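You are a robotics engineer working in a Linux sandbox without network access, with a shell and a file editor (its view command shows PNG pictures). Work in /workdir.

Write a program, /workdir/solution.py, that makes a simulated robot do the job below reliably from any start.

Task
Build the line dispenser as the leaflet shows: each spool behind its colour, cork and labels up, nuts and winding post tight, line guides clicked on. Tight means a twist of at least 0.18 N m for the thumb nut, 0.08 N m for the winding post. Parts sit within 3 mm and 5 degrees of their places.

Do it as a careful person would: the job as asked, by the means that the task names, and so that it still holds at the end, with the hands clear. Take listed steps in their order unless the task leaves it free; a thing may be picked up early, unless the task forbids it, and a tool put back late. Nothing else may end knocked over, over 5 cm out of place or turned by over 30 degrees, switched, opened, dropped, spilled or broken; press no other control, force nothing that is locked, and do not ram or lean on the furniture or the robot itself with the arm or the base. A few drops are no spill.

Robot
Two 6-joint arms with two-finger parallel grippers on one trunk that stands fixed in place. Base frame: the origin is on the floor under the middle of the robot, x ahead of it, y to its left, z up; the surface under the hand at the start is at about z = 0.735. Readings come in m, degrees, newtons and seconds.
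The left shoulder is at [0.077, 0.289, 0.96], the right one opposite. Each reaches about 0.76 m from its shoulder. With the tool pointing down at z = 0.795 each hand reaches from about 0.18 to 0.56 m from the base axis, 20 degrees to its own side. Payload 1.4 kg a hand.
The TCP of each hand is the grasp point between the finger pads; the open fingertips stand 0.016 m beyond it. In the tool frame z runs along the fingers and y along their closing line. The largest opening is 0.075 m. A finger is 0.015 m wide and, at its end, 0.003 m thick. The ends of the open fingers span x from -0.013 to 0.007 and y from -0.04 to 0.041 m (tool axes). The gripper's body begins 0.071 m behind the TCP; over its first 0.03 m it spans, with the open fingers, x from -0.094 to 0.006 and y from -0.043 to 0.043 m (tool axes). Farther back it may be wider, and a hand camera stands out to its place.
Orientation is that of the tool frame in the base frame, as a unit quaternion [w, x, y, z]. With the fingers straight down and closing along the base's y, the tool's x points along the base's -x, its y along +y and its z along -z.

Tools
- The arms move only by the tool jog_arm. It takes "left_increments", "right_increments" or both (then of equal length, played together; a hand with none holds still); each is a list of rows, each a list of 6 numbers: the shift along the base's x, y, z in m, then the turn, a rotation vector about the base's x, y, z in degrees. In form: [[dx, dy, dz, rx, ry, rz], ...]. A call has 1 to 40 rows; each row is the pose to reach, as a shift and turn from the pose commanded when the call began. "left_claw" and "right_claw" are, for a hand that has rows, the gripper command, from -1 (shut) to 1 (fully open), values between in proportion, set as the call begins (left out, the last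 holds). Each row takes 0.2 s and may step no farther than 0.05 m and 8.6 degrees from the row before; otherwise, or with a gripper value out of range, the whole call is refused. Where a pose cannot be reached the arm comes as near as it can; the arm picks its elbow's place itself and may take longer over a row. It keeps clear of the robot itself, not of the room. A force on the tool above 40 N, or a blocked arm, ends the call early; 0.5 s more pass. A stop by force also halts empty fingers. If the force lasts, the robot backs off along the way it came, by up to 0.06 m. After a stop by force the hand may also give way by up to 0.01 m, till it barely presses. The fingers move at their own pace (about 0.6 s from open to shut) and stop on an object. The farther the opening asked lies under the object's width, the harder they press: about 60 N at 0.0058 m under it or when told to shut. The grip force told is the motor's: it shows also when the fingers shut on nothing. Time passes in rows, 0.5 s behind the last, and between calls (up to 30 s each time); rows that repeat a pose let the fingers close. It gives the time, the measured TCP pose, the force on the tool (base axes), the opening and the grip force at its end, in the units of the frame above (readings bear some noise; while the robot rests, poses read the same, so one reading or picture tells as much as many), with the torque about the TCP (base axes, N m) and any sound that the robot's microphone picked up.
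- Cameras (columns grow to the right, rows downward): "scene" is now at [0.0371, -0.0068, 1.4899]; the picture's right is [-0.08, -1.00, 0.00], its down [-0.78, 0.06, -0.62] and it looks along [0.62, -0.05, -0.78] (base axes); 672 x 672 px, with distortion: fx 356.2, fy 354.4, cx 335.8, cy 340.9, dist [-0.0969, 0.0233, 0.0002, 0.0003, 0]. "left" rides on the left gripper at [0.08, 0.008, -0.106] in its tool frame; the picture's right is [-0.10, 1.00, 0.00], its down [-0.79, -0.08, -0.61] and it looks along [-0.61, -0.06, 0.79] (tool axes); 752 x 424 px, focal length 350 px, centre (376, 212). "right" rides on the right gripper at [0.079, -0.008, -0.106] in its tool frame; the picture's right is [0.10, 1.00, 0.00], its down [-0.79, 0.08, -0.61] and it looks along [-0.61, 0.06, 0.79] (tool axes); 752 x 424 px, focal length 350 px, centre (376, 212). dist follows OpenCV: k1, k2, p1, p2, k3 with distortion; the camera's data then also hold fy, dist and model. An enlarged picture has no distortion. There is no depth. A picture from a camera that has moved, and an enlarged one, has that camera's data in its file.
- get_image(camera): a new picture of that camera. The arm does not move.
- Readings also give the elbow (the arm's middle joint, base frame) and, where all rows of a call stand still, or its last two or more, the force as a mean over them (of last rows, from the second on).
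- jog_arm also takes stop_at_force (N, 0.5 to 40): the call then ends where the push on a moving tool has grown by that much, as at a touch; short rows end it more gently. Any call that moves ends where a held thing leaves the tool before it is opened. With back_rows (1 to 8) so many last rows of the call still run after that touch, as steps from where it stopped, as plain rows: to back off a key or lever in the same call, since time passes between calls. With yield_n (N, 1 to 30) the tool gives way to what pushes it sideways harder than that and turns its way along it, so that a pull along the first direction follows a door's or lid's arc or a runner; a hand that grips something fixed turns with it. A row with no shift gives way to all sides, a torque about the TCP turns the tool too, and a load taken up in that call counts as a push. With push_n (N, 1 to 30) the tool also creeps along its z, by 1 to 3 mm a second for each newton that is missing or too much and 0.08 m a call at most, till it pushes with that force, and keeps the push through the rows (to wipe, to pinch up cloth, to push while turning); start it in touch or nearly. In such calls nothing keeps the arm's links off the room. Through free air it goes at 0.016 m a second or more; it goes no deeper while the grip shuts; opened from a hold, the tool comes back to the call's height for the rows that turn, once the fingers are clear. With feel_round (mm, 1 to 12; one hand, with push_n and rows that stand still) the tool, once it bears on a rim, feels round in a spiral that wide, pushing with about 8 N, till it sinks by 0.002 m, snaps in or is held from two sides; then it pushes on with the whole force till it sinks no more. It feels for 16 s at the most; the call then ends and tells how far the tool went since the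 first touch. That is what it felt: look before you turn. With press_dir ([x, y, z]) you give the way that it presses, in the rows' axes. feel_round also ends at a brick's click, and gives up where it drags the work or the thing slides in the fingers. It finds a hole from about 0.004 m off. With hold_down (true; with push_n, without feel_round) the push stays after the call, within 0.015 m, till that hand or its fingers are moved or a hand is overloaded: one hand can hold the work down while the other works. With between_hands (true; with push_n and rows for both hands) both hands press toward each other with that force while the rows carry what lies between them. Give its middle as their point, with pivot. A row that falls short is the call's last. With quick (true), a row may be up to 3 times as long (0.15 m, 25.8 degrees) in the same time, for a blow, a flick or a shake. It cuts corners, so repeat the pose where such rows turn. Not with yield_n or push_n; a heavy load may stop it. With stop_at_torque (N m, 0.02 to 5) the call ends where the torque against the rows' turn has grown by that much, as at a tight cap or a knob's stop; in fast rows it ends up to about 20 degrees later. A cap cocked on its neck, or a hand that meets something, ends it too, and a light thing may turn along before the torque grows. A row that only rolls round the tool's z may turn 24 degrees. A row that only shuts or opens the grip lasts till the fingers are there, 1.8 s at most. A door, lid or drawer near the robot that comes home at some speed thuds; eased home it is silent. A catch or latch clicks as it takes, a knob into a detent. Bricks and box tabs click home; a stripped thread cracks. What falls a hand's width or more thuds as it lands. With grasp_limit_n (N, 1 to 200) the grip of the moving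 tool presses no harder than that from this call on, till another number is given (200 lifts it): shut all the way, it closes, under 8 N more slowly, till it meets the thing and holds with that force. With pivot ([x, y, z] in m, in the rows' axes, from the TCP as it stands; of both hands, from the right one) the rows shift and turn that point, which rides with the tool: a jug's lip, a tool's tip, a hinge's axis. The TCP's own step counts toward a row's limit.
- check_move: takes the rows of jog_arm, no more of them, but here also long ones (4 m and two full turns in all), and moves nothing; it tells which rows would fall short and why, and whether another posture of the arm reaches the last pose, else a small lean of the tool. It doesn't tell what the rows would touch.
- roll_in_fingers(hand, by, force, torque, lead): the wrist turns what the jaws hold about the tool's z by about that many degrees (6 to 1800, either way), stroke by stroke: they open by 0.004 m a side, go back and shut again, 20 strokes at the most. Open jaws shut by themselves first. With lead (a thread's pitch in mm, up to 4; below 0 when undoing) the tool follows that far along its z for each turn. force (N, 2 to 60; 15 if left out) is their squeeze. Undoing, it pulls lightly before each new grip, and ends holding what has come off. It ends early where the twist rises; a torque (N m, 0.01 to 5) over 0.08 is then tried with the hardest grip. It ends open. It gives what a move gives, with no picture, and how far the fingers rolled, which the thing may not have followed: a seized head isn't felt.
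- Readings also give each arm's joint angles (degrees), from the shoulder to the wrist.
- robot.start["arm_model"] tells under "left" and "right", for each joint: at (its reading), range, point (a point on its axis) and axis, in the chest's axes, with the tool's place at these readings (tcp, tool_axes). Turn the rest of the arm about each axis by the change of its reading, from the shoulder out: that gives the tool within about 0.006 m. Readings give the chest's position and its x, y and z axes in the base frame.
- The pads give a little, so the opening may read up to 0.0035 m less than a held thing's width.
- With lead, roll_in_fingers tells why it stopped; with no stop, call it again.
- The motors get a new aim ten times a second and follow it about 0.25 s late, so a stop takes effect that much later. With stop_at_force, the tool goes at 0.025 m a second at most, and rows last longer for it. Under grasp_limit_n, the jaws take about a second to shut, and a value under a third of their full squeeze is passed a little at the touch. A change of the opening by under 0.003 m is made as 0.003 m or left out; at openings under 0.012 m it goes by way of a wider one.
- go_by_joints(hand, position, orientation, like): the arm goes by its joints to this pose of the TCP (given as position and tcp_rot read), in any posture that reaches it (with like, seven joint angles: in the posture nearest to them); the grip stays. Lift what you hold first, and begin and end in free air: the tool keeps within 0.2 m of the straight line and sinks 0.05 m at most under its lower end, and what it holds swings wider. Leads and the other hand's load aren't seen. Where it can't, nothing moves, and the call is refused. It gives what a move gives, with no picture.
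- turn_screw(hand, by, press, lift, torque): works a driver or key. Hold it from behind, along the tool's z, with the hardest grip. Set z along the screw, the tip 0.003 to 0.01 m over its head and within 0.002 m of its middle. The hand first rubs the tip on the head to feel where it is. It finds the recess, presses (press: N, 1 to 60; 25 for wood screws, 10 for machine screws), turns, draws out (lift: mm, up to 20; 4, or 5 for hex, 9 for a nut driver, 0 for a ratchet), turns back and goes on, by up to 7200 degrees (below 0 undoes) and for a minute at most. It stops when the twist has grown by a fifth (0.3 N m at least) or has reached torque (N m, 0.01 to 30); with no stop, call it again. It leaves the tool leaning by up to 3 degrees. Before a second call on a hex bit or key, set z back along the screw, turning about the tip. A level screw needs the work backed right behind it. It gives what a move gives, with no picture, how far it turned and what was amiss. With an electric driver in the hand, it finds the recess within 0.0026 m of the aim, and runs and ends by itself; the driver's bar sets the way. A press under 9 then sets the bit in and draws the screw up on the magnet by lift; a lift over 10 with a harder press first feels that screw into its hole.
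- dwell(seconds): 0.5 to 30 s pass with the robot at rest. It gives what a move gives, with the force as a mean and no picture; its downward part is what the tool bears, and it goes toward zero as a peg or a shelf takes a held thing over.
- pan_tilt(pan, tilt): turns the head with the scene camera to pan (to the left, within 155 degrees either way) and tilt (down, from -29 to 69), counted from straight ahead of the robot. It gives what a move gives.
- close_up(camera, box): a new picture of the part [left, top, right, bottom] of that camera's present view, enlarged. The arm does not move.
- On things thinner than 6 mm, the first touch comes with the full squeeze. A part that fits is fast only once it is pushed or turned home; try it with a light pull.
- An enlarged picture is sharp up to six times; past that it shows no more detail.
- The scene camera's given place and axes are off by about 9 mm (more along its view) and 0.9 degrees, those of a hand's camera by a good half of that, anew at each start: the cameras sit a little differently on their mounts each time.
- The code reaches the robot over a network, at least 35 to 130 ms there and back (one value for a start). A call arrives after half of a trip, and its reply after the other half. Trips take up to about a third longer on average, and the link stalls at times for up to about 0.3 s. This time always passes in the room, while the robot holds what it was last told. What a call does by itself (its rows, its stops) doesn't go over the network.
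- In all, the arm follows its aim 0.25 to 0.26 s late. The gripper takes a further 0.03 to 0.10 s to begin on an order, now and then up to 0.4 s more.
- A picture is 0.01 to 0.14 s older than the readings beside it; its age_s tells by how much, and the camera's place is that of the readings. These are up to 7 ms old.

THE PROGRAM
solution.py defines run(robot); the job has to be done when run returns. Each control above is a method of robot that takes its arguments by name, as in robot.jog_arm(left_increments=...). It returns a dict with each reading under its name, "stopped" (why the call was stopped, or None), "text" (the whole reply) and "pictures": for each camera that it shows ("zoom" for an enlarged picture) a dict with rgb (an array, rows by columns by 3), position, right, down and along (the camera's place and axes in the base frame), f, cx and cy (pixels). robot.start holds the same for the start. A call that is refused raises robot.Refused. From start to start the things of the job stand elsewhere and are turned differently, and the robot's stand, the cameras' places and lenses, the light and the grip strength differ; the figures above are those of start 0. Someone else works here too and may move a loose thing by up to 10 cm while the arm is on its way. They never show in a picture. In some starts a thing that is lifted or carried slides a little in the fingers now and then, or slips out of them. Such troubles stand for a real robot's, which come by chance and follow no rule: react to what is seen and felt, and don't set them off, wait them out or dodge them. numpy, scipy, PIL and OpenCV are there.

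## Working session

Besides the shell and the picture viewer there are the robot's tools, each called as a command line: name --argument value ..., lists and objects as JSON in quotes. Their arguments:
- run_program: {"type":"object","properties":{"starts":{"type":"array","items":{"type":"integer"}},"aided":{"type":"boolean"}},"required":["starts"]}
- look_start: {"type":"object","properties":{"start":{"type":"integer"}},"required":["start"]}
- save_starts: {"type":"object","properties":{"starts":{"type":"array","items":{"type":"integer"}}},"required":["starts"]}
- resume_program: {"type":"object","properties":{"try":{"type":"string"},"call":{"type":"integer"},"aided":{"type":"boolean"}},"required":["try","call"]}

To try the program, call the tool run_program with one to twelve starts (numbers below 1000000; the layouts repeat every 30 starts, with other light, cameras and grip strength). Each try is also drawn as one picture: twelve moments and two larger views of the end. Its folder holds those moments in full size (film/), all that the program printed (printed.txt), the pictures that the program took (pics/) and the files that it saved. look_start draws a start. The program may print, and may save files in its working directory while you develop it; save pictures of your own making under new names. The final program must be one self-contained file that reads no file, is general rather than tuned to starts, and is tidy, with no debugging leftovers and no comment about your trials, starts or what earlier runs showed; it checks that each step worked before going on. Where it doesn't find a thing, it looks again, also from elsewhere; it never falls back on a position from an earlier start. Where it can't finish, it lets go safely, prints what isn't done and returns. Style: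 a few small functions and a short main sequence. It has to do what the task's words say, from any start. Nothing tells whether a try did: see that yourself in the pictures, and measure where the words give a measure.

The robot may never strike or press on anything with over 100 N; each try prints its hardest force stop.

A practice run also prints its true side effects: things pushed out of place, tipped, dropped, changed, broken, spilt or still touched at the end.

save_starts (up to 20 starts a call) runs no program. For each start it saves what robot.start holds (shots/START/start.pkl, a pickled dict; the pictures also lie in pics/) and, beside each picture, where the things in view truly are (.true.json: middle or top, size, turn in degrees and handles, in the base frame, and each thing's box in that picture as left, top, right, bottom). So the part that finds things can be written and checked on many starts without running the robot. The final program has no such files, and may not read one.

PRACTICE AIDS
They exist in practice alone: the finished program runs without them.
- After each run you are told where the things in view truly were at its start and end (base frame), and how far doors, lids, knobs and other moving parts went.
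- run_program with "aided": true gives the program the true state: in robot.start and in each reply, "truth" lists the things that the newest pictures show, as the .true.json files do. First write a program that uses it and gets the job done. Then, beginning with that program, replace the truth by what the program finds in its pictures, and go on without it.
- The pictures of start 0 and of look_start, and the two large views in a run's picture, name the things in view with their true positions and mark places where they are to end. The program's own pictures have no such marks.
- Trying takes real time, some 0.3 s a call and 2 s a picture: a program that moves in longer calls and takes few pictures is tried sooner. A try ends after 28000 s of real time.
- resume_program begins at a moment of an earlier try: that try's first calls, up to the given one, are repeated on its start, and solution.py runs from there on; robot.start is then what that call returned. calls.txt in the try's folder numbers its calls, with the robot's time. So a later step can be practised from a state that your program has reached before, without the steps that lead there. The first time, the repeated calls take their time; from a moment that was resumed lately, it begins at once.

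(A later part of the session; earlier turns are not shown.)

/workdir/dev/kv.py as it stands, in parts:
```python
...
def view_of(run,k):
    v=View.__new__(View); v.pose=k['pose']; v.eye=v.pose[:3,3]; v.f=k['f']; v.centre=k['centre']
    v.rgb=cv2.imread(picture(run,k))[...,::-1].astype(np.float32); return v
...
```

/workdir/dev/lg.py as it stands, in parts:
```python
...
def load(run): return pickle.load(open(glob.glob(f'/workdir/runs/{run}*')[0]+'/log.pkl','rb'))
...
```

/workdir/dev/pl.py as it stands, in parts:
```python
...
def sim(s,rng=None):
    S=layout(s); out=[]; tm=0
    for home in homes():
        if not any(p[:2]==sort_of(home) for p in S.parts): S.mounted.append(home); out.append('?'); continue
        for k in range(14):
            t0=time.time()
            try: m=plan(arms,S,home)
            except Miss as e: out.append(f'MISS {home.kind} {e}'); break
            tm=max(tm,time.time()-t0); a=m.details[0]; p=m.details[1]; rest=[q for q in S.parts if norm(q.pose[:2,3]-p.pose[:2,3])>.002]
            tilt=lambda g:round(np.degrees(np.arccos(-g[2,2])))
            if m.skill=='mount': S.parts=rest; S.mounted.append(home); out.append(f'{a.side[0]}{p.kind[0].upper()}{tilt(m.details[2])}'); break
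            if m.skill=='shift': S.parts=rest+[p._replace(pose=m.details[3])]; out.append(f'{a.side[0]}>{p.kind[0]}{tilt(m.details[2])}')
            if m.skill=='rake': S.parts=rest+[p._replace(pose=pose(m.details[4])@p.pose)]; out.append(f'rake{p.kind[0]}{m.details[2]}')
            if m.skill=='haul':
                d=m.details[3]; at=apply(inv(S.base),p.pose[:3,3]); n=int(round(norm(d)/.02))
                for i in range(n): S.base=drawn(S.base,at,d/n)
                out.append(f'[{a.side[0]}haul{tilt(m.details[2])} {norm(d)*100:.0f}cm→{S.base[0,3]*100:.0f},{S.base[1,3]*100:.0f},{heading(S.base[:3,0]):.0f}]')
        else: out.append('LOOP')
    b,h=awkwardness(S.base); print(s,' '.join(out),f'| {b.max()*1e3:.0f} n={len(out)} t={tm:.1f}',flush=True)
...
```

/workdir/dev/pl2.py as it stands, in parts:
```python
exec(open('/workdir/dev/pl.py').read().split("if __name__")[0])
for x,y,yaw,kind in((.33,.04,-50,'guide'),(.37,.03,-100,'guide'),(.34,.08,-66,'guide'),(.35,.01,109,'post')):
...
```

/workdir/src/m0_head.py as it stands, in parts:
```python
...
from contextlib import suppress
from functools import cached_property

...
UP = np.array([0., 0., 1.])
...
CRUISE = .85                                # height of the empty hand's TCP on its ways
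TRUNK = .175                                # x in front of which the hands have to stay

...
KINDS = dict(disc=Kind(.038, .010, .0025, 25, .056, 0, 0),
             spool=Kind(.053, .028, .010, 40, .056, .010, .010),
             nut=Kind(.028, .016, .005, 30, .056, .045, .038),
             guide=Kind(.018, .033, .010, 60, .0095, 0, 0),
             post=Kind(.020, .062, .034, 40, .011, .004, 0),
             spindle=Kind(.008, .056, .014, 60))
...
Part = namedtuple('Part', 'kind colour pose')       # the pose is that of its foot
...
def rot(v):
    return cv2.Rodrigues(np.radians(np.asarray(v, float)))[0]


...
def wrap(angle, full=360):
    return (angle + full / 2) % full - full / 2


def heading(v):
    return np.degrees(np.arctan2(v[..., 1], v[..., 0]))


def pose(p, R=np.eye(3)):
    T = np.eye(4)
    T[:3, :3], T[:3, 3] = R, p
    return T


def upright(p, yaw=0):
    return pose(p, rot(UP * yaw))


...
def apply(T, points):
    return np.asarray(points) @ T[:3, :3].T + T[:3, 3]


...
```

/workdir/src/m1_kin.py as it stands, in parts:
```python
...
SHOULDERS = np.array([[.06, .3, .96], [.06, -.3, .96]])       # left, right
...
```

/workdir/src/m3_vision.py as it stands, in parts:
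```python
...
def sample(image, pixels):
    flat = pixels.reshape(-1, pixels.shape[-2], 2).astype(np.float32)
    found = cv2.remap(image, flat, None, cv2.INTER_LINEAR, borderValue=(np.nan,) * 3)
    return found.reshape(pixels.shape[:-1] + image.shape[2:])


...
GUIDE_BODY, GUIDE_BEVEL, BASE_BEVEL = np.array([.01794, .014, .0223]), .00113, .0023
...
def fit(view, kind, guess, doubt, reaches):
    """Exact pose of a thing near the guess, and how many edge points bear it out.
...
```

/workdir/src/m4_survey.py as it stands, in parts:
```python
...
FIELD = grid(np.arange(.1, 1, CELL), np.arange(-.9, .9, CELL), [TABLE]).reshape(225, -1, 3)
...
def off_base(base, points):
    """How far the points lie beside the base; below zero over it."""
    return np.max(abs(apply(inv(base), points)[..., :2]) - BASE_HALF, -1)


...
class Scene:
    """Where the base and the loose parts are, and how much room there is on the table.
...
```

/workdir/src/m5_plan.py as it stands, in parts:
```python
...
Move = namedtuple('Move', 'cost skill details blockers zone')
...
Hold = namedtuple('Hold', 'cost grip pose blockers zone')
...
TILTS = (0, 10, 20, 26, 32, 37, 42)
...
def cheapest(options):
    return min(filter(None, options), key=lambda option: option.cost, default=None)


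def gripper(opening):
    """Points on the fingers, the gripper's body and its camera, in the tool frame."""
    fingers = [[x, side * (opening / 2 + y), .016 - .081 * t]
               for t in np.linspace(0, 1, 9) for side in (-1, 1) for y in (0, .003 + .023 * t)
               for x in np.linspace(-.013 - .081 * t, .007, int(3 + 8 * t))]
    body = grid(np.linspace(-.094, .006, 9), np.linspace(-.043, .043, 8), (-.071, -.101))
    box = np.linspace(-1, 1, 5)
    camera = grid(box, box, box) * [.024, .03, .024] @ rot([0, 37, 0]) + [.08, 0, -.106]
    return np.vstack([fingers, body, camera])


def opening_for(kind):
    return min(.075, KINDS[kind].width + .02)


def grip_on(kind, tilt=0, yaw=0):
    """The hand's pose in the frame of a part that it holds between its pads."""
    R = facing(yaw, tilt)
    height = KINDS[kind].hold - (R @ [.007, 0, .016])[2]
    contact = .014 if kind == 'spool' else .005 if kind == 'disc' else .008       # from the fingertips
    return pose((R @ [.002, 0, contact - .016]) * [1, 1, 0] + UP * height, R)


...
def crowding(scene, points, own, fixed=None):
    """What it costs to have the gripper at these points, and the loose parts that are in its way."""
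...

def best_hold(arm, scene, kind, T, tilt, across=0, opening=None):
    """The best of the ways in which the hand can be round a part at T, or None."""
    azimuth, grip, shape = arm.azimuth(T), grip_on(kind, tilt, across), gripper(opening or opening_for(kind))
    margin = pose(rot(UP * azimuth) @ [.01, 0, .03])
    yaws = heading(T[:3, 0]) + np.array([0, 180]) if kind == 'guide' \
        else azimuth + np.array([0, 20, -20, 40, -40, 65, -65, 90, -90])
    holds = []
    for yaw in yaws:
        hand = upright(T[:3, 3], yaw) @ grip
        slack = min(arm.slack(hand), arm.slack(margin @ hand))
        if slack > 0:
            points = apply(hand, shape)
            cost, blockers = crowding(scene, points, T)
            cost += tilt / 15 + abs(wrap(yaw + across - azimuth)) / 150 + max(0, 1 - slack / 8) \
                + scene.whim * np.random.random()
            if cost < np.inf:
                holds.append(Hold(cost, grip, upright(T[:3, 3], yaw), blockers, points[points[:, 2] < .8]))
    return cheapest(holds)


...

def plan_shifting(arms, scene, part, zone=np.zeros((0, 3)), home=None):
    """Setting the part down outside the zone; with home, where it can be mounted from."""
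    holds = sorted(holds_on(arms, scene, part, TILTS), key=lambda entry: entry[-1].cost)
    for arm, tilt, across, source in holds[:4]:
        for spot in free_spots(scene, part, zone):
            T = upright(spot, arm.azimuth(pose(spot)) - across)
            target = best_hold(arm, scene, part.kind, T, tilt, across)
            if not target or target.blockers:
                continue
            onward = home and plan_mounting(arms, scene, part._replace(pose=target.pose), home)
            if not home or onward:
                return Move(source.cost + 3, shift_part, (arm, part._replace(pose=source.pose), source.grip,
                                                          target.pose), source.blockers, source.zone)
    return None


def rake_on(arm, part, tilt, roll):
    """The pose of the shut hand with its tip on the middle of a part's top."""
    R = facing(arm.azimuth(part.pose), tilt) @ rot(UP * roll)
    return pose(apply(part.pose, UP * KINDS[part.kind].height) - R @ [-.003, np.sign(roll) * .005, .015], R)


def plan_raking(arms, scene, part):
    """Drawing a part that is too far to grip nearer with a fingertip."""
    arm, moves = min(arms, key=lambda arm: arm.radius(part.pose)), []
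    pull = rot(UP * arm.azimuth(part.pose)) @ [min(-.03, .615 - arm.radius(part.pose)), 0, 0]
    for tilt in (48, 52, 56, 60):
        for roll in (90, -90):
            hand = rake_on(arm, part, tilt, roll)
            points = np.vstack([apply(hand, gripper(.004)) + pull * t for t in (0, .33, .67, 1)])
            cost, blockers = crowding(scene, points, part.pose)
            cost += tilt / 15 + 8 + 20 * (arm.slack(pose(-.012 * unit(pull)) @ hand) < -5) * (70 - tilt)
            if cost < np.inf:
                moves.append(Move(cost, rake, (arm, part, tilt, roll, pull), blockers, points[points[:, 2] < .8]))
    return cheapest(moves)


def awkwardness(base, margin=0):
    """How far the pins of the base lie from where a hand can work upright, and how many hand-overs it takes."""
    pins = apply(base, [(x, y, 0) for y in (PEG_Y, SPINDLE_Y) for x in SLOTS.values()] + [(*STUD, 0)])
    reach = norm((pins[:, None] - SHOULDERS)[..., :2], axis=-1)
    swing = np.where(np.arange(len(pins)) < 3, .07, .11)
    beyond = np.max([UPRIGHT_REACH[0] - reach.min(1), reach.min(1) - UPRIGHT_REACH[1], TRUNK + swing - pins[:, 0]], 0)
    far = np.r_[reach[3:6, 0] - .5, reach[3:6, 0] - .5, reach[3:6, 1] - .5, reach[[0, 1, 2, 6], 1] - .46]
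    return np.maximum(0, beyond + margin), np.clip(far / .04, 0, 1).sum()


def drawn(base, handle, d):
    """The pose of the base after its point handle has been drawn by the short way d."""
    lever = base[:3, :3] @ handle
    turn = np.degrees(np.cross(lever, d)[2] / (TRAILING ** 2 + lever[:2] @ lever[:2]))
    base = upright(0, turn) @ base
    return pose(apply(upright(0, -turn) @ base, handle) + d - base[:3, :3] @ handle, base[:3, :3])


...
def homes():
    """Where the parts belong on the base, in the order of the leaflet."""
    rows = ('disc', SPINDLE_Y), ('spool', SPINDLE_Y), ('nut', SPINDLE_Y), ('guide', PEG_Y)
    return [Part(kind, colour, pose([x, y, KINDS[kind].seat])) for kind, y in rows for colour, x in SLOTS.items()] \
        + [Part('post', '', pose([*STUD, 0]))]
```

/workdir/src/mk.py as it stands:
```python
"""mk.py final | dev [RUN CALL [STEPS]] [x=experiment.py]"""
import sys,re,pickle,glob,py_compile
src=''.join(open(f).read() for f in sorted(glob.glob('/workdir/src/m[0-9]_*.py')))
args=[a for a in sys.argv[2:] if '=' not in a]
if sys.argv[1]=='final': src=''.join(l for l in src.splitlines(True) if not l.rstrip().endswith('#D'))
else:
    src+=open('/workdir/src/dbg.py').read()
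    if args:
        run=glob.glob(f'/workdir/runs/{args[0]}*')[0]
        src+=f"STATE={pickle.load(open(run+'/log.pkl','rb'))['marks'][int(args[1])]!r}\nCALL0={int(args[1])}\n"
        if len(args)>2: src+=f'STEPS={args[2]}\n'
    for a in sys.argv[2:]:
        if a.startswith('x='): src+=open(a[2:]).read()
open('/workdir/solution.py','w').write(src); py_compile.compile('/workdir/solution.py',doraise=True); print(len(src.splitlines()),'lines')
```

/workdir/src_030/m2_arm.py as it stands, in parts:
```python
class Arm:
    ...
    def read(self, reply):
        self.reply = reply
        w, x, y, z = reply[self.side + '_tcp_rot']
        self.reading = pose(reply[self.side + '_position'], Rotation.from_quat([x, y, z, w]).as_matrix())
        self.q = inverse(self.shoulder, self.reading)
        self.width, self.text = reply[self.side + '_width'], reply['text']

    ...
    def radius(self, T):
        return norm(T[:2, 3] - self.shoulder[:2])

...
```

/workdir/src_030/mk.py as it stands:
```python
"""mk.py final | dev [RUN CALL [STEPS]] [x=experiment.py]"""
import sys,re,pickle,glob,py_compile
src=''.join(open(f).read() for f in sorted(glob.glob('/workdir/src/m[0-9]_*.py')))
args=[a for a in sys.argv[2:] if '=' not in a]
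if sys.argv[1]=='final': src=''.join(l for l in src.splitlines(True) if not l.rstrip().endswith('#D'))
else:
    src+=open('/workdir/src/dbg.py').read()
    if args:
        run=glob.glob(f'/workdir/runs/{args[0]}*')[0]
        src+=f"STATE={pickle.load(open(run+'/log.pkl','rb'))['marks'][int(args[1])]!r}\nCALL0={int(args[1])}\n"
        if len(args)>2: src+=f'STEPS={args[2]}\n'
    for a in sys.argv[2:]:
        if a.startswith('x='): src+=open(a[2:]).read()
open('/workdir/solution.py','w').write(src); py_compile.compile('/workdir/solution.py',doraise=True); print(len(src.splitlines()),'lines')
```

```bash
cd /workdir/src; cat > /workdir/dev/ed.py <<'E'
def sub(f,a,b,n=1):
    s=open(f).read(); assert s.count(a)>=1,(f,a); open(f,'w').write(s.replace(a,b) if n==0 else s.replace(a,b,n))
def cut(f,a,b,new=''):
    s=open(f).read(); i=s.index(a); j=s.index(b,i) if b else len(s); open(f,'w').write(s[:i]+new+s[j:])
E
python - <<'E'
exec(open('/workdir/dev/ed.py').read())
f='m5_plan.py'
sub('m0_head.py','import cached_property','import cached_property, lru_cache')
sub('m0_head.py','TRUNK = .175 ','TRUNK = .17  ')
sub(f,"def gripper(opening):","@lru_cache\ndef gripper(opening):")
cut(f,"def best_hold(","def plan_shifting(",'''def best_hold(arm, scene, kind, T, tilt, across=0, pin=False):
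    """The best of the ways in which the hand can be round a part at T, loose or on its pin, or None."""
    azimuth, grip, size = arm.azimuth(T), grip_on(kind, tilt, across), KINDS[kind]
    width = GUIDE_BODY[1] if kind == 'guide' and not across else size.width
    shape = gripper(width + .008 if pin else opening_for(kind))
    margin = pose(rot(UP * azimuth) @ [.007, 0, max(.03, size.pin - size.seat + .006 if pin else 0)])
    yaws = heading(T[:3, 0]) + np.array([0, 180]) if kind == 'guide' \\
        else azimuth + np.array([0, 20, -20, 40, -40, 65, -65, 90, -90])
    holds = []
    for yaw in yaws:
        hand = upright(T[:3, 3], yaw) @ grip
        slack = arm.slack(margin @ hand)
        if slack > 0 and arm.slack(hand) > 0:
            points = apply(hand, shape)
            cost, blockers = crowding(scene, points, T)
            cost += tilt / 15 + abs(wrap(yaw + across - azimuth)) / 150 + max(0, 1 - slack / 8) \\
                + scene.whim * np.random.random()
            if cost < np.inf:
                holds.append(Hold(cost, grip, upright(T[:3, 3], yaw), blockers, points[points[:, 2] < .8]))
    return cheapest(holds)


def holds_on(arms, scene, part, tilts):
    """Every arm and manner of grip that can take the part, with the best hold of that manner."""
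    for arm in arms:
        for tilt in tilts:
            for across in (0, 90) if part.kind == 'guide' else (0,):
                hold = best_hold(arm, scene, part.kind, part.pose, tilt, across)
                if hold:
                    yield arm, tilt, across, hold


def plan_mounting(arms, scene, part, home):
    """Taking the part straight to its home, which is given in the frame of the base."""
    moves = []
    for arm, tilt, across, source in holds_on(arms, scene, part, (0, 5, 10, 15)):
        target = best_hold(arm, scene, part.kind, scene.base @ home.pose, tilt, across, pin=True)
        if target:
            moves.append(Move(source.cost + target.cost, mount,
                              (arm, part._replace(pose=source.pose), source.grip,
                               home._replace(pose=inv(scene.base) @ target.pose)),
                              source.blockers + target.blockers, np.vstack([source.zone, target.zone])))
    return cheapest(moves)


def free_spots(scene, part, zone):
    """Places on the bare table for the part, those that are near it, roomy and handy for an arm first."""
    spots = FIELD[::5, ::5].reshape(-1, 3)
    reach = norm((spots[:, None] - SHOULDERS)[..., :2], axis=-1).min(1)
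    taken = np.vstack([zone] + [other.pose[:3, 3] for other in scene.parts])
    room = np.min([scene.room(spots), off_base(scene.base, spots), spots[:, 0] - TRUNK - .02,
                   norm((spots[:, None] - taken)[..., :2], axis=-1).min(1) - .02], 0)
    cost = norm(spots - part.pose[:3, 3], axis=1) + 6 * np.maximum(0, .065 - room) + 3 * np.maximum(0, reach - .42)
    order = np.argsort(cost)
    return spots[order[((room > KINDS[part.kind].width / 2 + .022) & (abs(reach - .36) < .12))[order]]]


''')
cut(f,"def plan_shifting(","def rake_on(",'''def plan_shifting(arms, scene, part, zone=np.zeros((0, 3)), home=None):
    """Setting the part down outside the zone; with home, where it can be mounted from."""
    holds, spots = sorted(holds_on(arms, scene, part, TILTS), key=lambda entry: entry[-1].cost), free_spots(scene, part, zone)
    mounters = [arm for arm in arms if home and best_hold(arm, scene, part.kind, scene.base @ home.pose, 15, 0, True)] or arms
    for arm, tilt, across, source in holds[:4]:
        for spot in spots:
            T = pose(spot)
            if home and min(other.radius(T) for other in mounters) > .53:
                continue
            for turn in (0, 45, -45, 90) if part.kind == 'guide' else (0,):
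                target = best_hold(arm, scene, part.kind, upright(spot, arm.azimuth(T) + turn), tilt, across)
                if target and not target.blockers and (
                        not home or plan_mounting(arms, scene, part._replace(pose=target.pose), home)):
                    return Move(source.cost + 3, shift_part, (arm, part._replace(pose=source.pose), source.grip,
                                                              target.pose), source.blockers, source.zone)
    return None


''')
sub(f,"""    arm, moves = min(arms, key=lambda arm: arm.radius(part.pose)), []
""","""    arm, moves = min(arms, key=lambda arm: arm.radius(part.pose)), []
    if arm.radius(part.pose) < .6:
        return None
""")
sub(f,"    swing = np.where(np.arange(len(pins)) < 3, .07, .11)\n","")
sub(f,"TRUNK + swing - pins","TRUNK + .11 - pins")
E
cd ../dev; python - <<'E'
s=open('pl.py').read()
s=s.replace("for i in range(n): S.base=drawn(S.base,at,d/n)","for i in range(n): S.base=drawn(S.base,at,d/n)\n                c=apply(S.base,at); S.base=pose(c+np.r_[np.random.randn(2)*.008,0])@upright(0,np.random.randn()*norm(d)*100)@pose(-c)@S.base")
open('pl.py','w').write(s)
E
cat > pla.sh <<'E'
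(LEAN=$1 python pl.py $(seq 0 14) > /tmp/p1.txt &  LEAN=$1 python pl.py $(seq 15 29) > /tmp/p2.txt; wait); cat /tmp/p1.txt /tmp/p2.txt | grep "MISS\|LOOP" | sed -E 's/ [lr][DSNGP](0|5)\b//g' | cut -c1-330; cat /tmp/p1.txt /tmp/p2.txt | sed -E 's/ .*\|//' | tr '\n' ';'
E
time sh pla.sh -3
```

```text
29 l>s0 l>d0 l>d10 [lhaul42 11cm→58,0,-43] [rhaul37 11cm→49,7,-41] l>d0 r>d0 r>d0 [lhaul26 11cm→41,6,-72] [lhaul20 8cm→34,3,-83] lD10 MISS disc there is no way to get at it l>s26 r>n0 rG10 | 0 n=25 t=2.2
0 0 n=27 t=1.5;1 0 n=19 t=1.3;2 0 n=26 t=1.1;3 0 n=19 t=1.6;4 0 n=20 t=0.6;5 1 n=25 t=1.7;6 3 n=19 t=1.4;7 0 n=24 t=1.5;8 0 n=25 t=1.0;9 0 n=19 t=1.4;10 0 n=23 t=1.6;11 0 n=22 t=2.0;12 4 n=21 t=0.8;13 0 n=25 t=1.4;14 2 n=22 t=1.0;15 0 n=20 t=1.6;16 0 n=28 t=1.7;17 0 n=20 t=1.6;18 0 n=24 t=1.5;19 0 n=20 t=1.6;20 0 n=28 t=1.5;21 0 n=20 t=1.6;22 0 n=21 t=1.0;23 0 n=25 t=1.5;24 0 n=19 t=1.7;25 0 n=21 t=2.1;26 0 n=22 t=1.2;27 0 n=21 t=1.6;28 0 n=21 t=1.4;29 0 n=25 t=2.2;
real	2m1.312s
user	3m27.458s
sys	0m4.535s
```

```bash
cd /workdir/src; python - <<'E'
exec(open('/workdir/dev/ed.py').read())
f='m5_plan.py'
cut(f,"    holds, spots = sorted(","                if target and not",'''    holds = sorted(holds_on(arms, scene, part, TILTS), key=lambda entry: entry[-1].cost)
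    for arm, tilt, across, source in holds[:4]:
        for spot in free_spots(scene, part, zone):
            for turn in (0, 45, -45, 90) if part.kind == 'guide' else (0,):
                target = best_hold(arm, scene, part.kind, upright(spot, arm.azimuth(pose(spot)) + turn), tilt, across)
''')
f='/workdir/dev/pl.py'
sub(f,"except Miss as e: out.append(f'MISS {home.kind} {e}'); break","except Miss as e: out.append(f'MISS {home.kind} {e}'); pickle.dump((S.__dict__|dict(parts=[tuple(p) for p in S.parts],mounted=[tuple(p) for p in S.mounted])),open(f'/tmp/miss{s}.pkl','wb')); break")
E
cd ../dev; cat > pl3.py <<'E'
exec(open('/workdir/dev/pl.py').read().split("if __name__")[0])
S=Scene.__new__(Scene); S.__dict__.update(pickle.load(open(f'/tmp/miss{sys.argv[1]}.pkl','rb'))); S.parts=[Part(*p) for p in S.parts]; S.mounted=[Part(*p) for p in S.mounted]
home=homes()[len(S.mounted)]; print(home[:2],S.base[:2,3],heading(S.base[:3,0]),[a.radius(S.base@home.pose) for a in arms])
d=lambda m: m and (m.skill,round(m.cost,1),m.details[0].side,[(b.kind,b.pose[:2,3]) for b in m.blockers])
for p in S.parts:
    if p.kind==home.kind: print(p.kind,p.pose[:2,3],np.array([a.radius(p.pose) for a in arms]),'off',off_base(S.base,p.pose[:3,3]).round(3),[(a.side[0],t,ac,round(h.cost,1)) for a,t,ac,h in holds_on(arms,S,p,TILTS)],d(plan_mounting(arms,S,p,home)),d(plan_shifting(arms,S,p,home=home)),d(plan_raking(arms,S,p)),len(free_spots(S,p,np.zeros((0,3)))))
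print([(p.kind,p.pose[:2,3]) for p in S.parts])
E
time sh pla.sh -3; sh pla.sh 3
```

```text
6 [rhaul20 10cm→38,-10,-45] lD15 l>d37 lD15 raked48 l>d37 rD15 l>s20 lS15 l>s0 rS15 MISS guide there is no way to get at it | 0 n=19 t=11.5
0 0 n=28 t=16.1;1 0 n=19 t=2.7;2 0 n=25 t=1.2;3 6 n=18 t=14.3;4 0 n=19 t=7.7;5 1 n=26 t=2.0;6 0 n=19 t=11.5;7 8 n=24 t=4.2;8 0 n=25 t=2.8;9 3 n=19 t=3.9;10 1 n=23 t=1.8;11 0 n=22 t=25.4;12 0 n=22 t=2.4;13 0 n=24 t=2.4;14 0 n=21 t=2.8;15 0 n=21 t=7.4;16 0 n=28 t=17.4;17 0 n=19 t=1.7;18 5 n=22 t=1.5;19 3 n=20 t=1.5;20 0 n=29 t=9.0;21 0 n=20 t=1.6;22 0 n=20 t=3.5;23 0 n=24 t=2.7;24 0 n=19 t=1.6;25 1 n=22 t=2.0;26 0 n=22 t=1.0;27 0 n=23 t=4.5;28 0 n=21 t=4.2;29 0 n=26 t=2.8;0 0 n=24 t=8.5;1 0 n=19 t=2.4;2 0 n=24 t=1.2;3 0 n=18 t=1.4;4 0 n=19 t=5.2;5 0 n=22 t=1.4;6 0 n=17 t=6.5;7 0 n=21 t=1.8;8 0 n=23 t=1.4;9 0 n=17 t=1.2;10 0 n=20 t=20.2;11 6 n=23 t=21.6;12 0 n=21 t=2.6;13 0 n=19 t=2.5;14 0 n=19 t=0.8;15 0 n=20 t=1.4;16 0 n=27 t=9.5;17 0 n=20 t=1.9;18 0 n=22 t=1.5;19 5 n=20 t=1.6;20 0 n=28 t=1.2;21 0 n=20 t=1.5;22 0 n=21 t=1.8;23 1 n=19 t=1.9;24 6 n=17 t=1.4;25 7 n=19 t=1.7;26 3 n=21 t=1.4;27 3 n=20 t=2.1;28 6 n=19 t=1.0;29 5 n=24 t=3.4;
real	4m21.760s
user	8m10.646s
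sys	0m4.222s
```

```bash
cd /workdir/dev; LEAN=-3 python pl3.py 6 | cut -c1-600; LEAN=-3 python pl3.py 29 | cut -c1-700
```

```text
('guide', 'brown') [ 0.38 -0.1 ] -45.355988058303346 [np.float64(0.5885151671310037), np.float64(0.3772864295048402)]
guide [ 0.42 -0.23] [0.64 0.36] off 0.001 [] None None None 447
[('guide', array([ 0.42, -0.23])), ('post', array([ 0.34, -0.37]))]Traceback (most recent call last):
  File "/workdir/dev/pl3.py", line 2, in <module>
    S=Scene.__new__(Scene); S.__dict__.update(pickle.load(open(f'/tmp/miss{sys.argv[1]}.pkl','rb'))); S.parts=[Part(*p) for p in S.parts]; S.mounted=[Part(*p) for p in S.mounted]
                                                          ~~~~^^^^^^^^^^^^^^^^^^^^^^^^^^^^^^^^^^^^
FileNotFoundError: [Errno 2] No such file or directory: '/tmp/miss29.pkl'
```

```bash
cd /workdir/dev; cat > bf.py <<'E'
exec(open('/workdir/dev/kv.py').read().split("if __name__")[0])
import random
random.seed(2)
for run in ['030_start0','030_start2','030_start9','030_start13','030_start22','030_start6']:
    L=load(run); ks=[k for k in L['kept'] if k['kind']=='base']; ks=sorted(ks,key=lambda k:k['n'])[:4]+random.sample(ks,5); print(run,end=' ')
    for k in ks:
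        v=view_of(run,k); T,n=fit(v,'base',k['guess'],[.02,.02,.02,.004,.004,.1],(24,16,8,4,3))
        d=(T-k['T'])[:3,3]*1e3
        print(f"{k['n']}>{n} t{np.degrees(np.arccos(k['T'][2,2])):.1f}>{np.degrees(np.arccos(T[2,2])):.1f} d{norm(d):.1f}",end=' | ')
    print()
E
python bf.py; cd ../src; python mk.py dev
```

```text
030_start0 31>63 t1.5>0.2 d2.7 | 36>65 t1.2>0.2 d2.8 | 37>63 t1.2>0.2 d3.4 | 37>65 t2.4>0.2 d4.8 | 38>69 t4.5>0.4 d18.1 | 36>65 t1.2>0.2 d2.8 | 107>116 t0.1>0.0 d0.9 | 123>124 t0.3>0.2 d0.1 | 179>192 t0.2>0.2 d0.1 | 
030_start2 37>52 t2.6>0.2 d7.9 | 88>87 t2.0>0.3 d1.9 | 89>88 t0.7>0.1 d1.0 | 89>88 t0.2>0.0 d0.2 | 212>230 t0.0>0.1 d0.1 | 218>218 t0.3>0.1 d0.1 | 221>232 t0.2>0.1 d0.1 | 148>167 t0.0>0.1 d0.2 | 189>189 t0.1>0.1 d0.0 | 
030_start9 69>69 t1.8>0.2 d1.6 | 74>73 t0.4>0.1 d0.5 | 75>78 t0.5>0.0 d0.7 | 75>76 t0.1>0.0 d0.1 | 170>171 t0.5>0.2 d0.2 | 125>125 t0.1>0.0 d0.0 | 185>183 t0.3>0.2 d0.1 | 108>108 t0.1>0.0 d0.0 | 120>122 t0.1>0.1 d0.0 | 
030_start13 82>91 t2.7>0.1 d10.9 | 95>93 t2.7>0.1 d8.1 | 96>96 t2.7>0.1 d10.0 | 96>97 t0.0>0.0 d0.1 | 118>147 t0.0>0.3 d1.5 | 106>126 t1.9>0.7 d2.6 | 115>115 t1.0>0.1 d2.6 | 192>218 t1.0>0.8 d0.4 | 176>183 t0.1>0.1 d0.6 | 
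030_start22 151>179 t0.6>0.2 d0.6 | 151>171 t0.4>0.3 d0.2 | 152>182 t0.1>0.1 d0.4 | 161>174 t0.6>0.2 d0.2 | 199>216 t0.1>0.1 d0.2 | 205>233 t0.2>0.2 d0.0 | 201>218 t0.3>0.3 d0.2 | 165>187 t0.1>0.1 d0.1 | 152>182 t0.1>0.1 d0.4 | 
030_start6 83>111 t0.6>0.7 d0.4 | 97>125 t0.3>0.3 d0.5 | 97>125 t0.1>0.1 d0.6 | 100>129 t0.0>0.1 d0.6 | 180>194 t2.1>0.4 d3.1 | 83>111 t0.6>0.7 d0.4 | 97>125 t0.1>0.1 d0.6 | 188>197 t0.1>0.1 d1.5 | 97>125 t0.3>0.3 d0.5 | 
1407 lines
```

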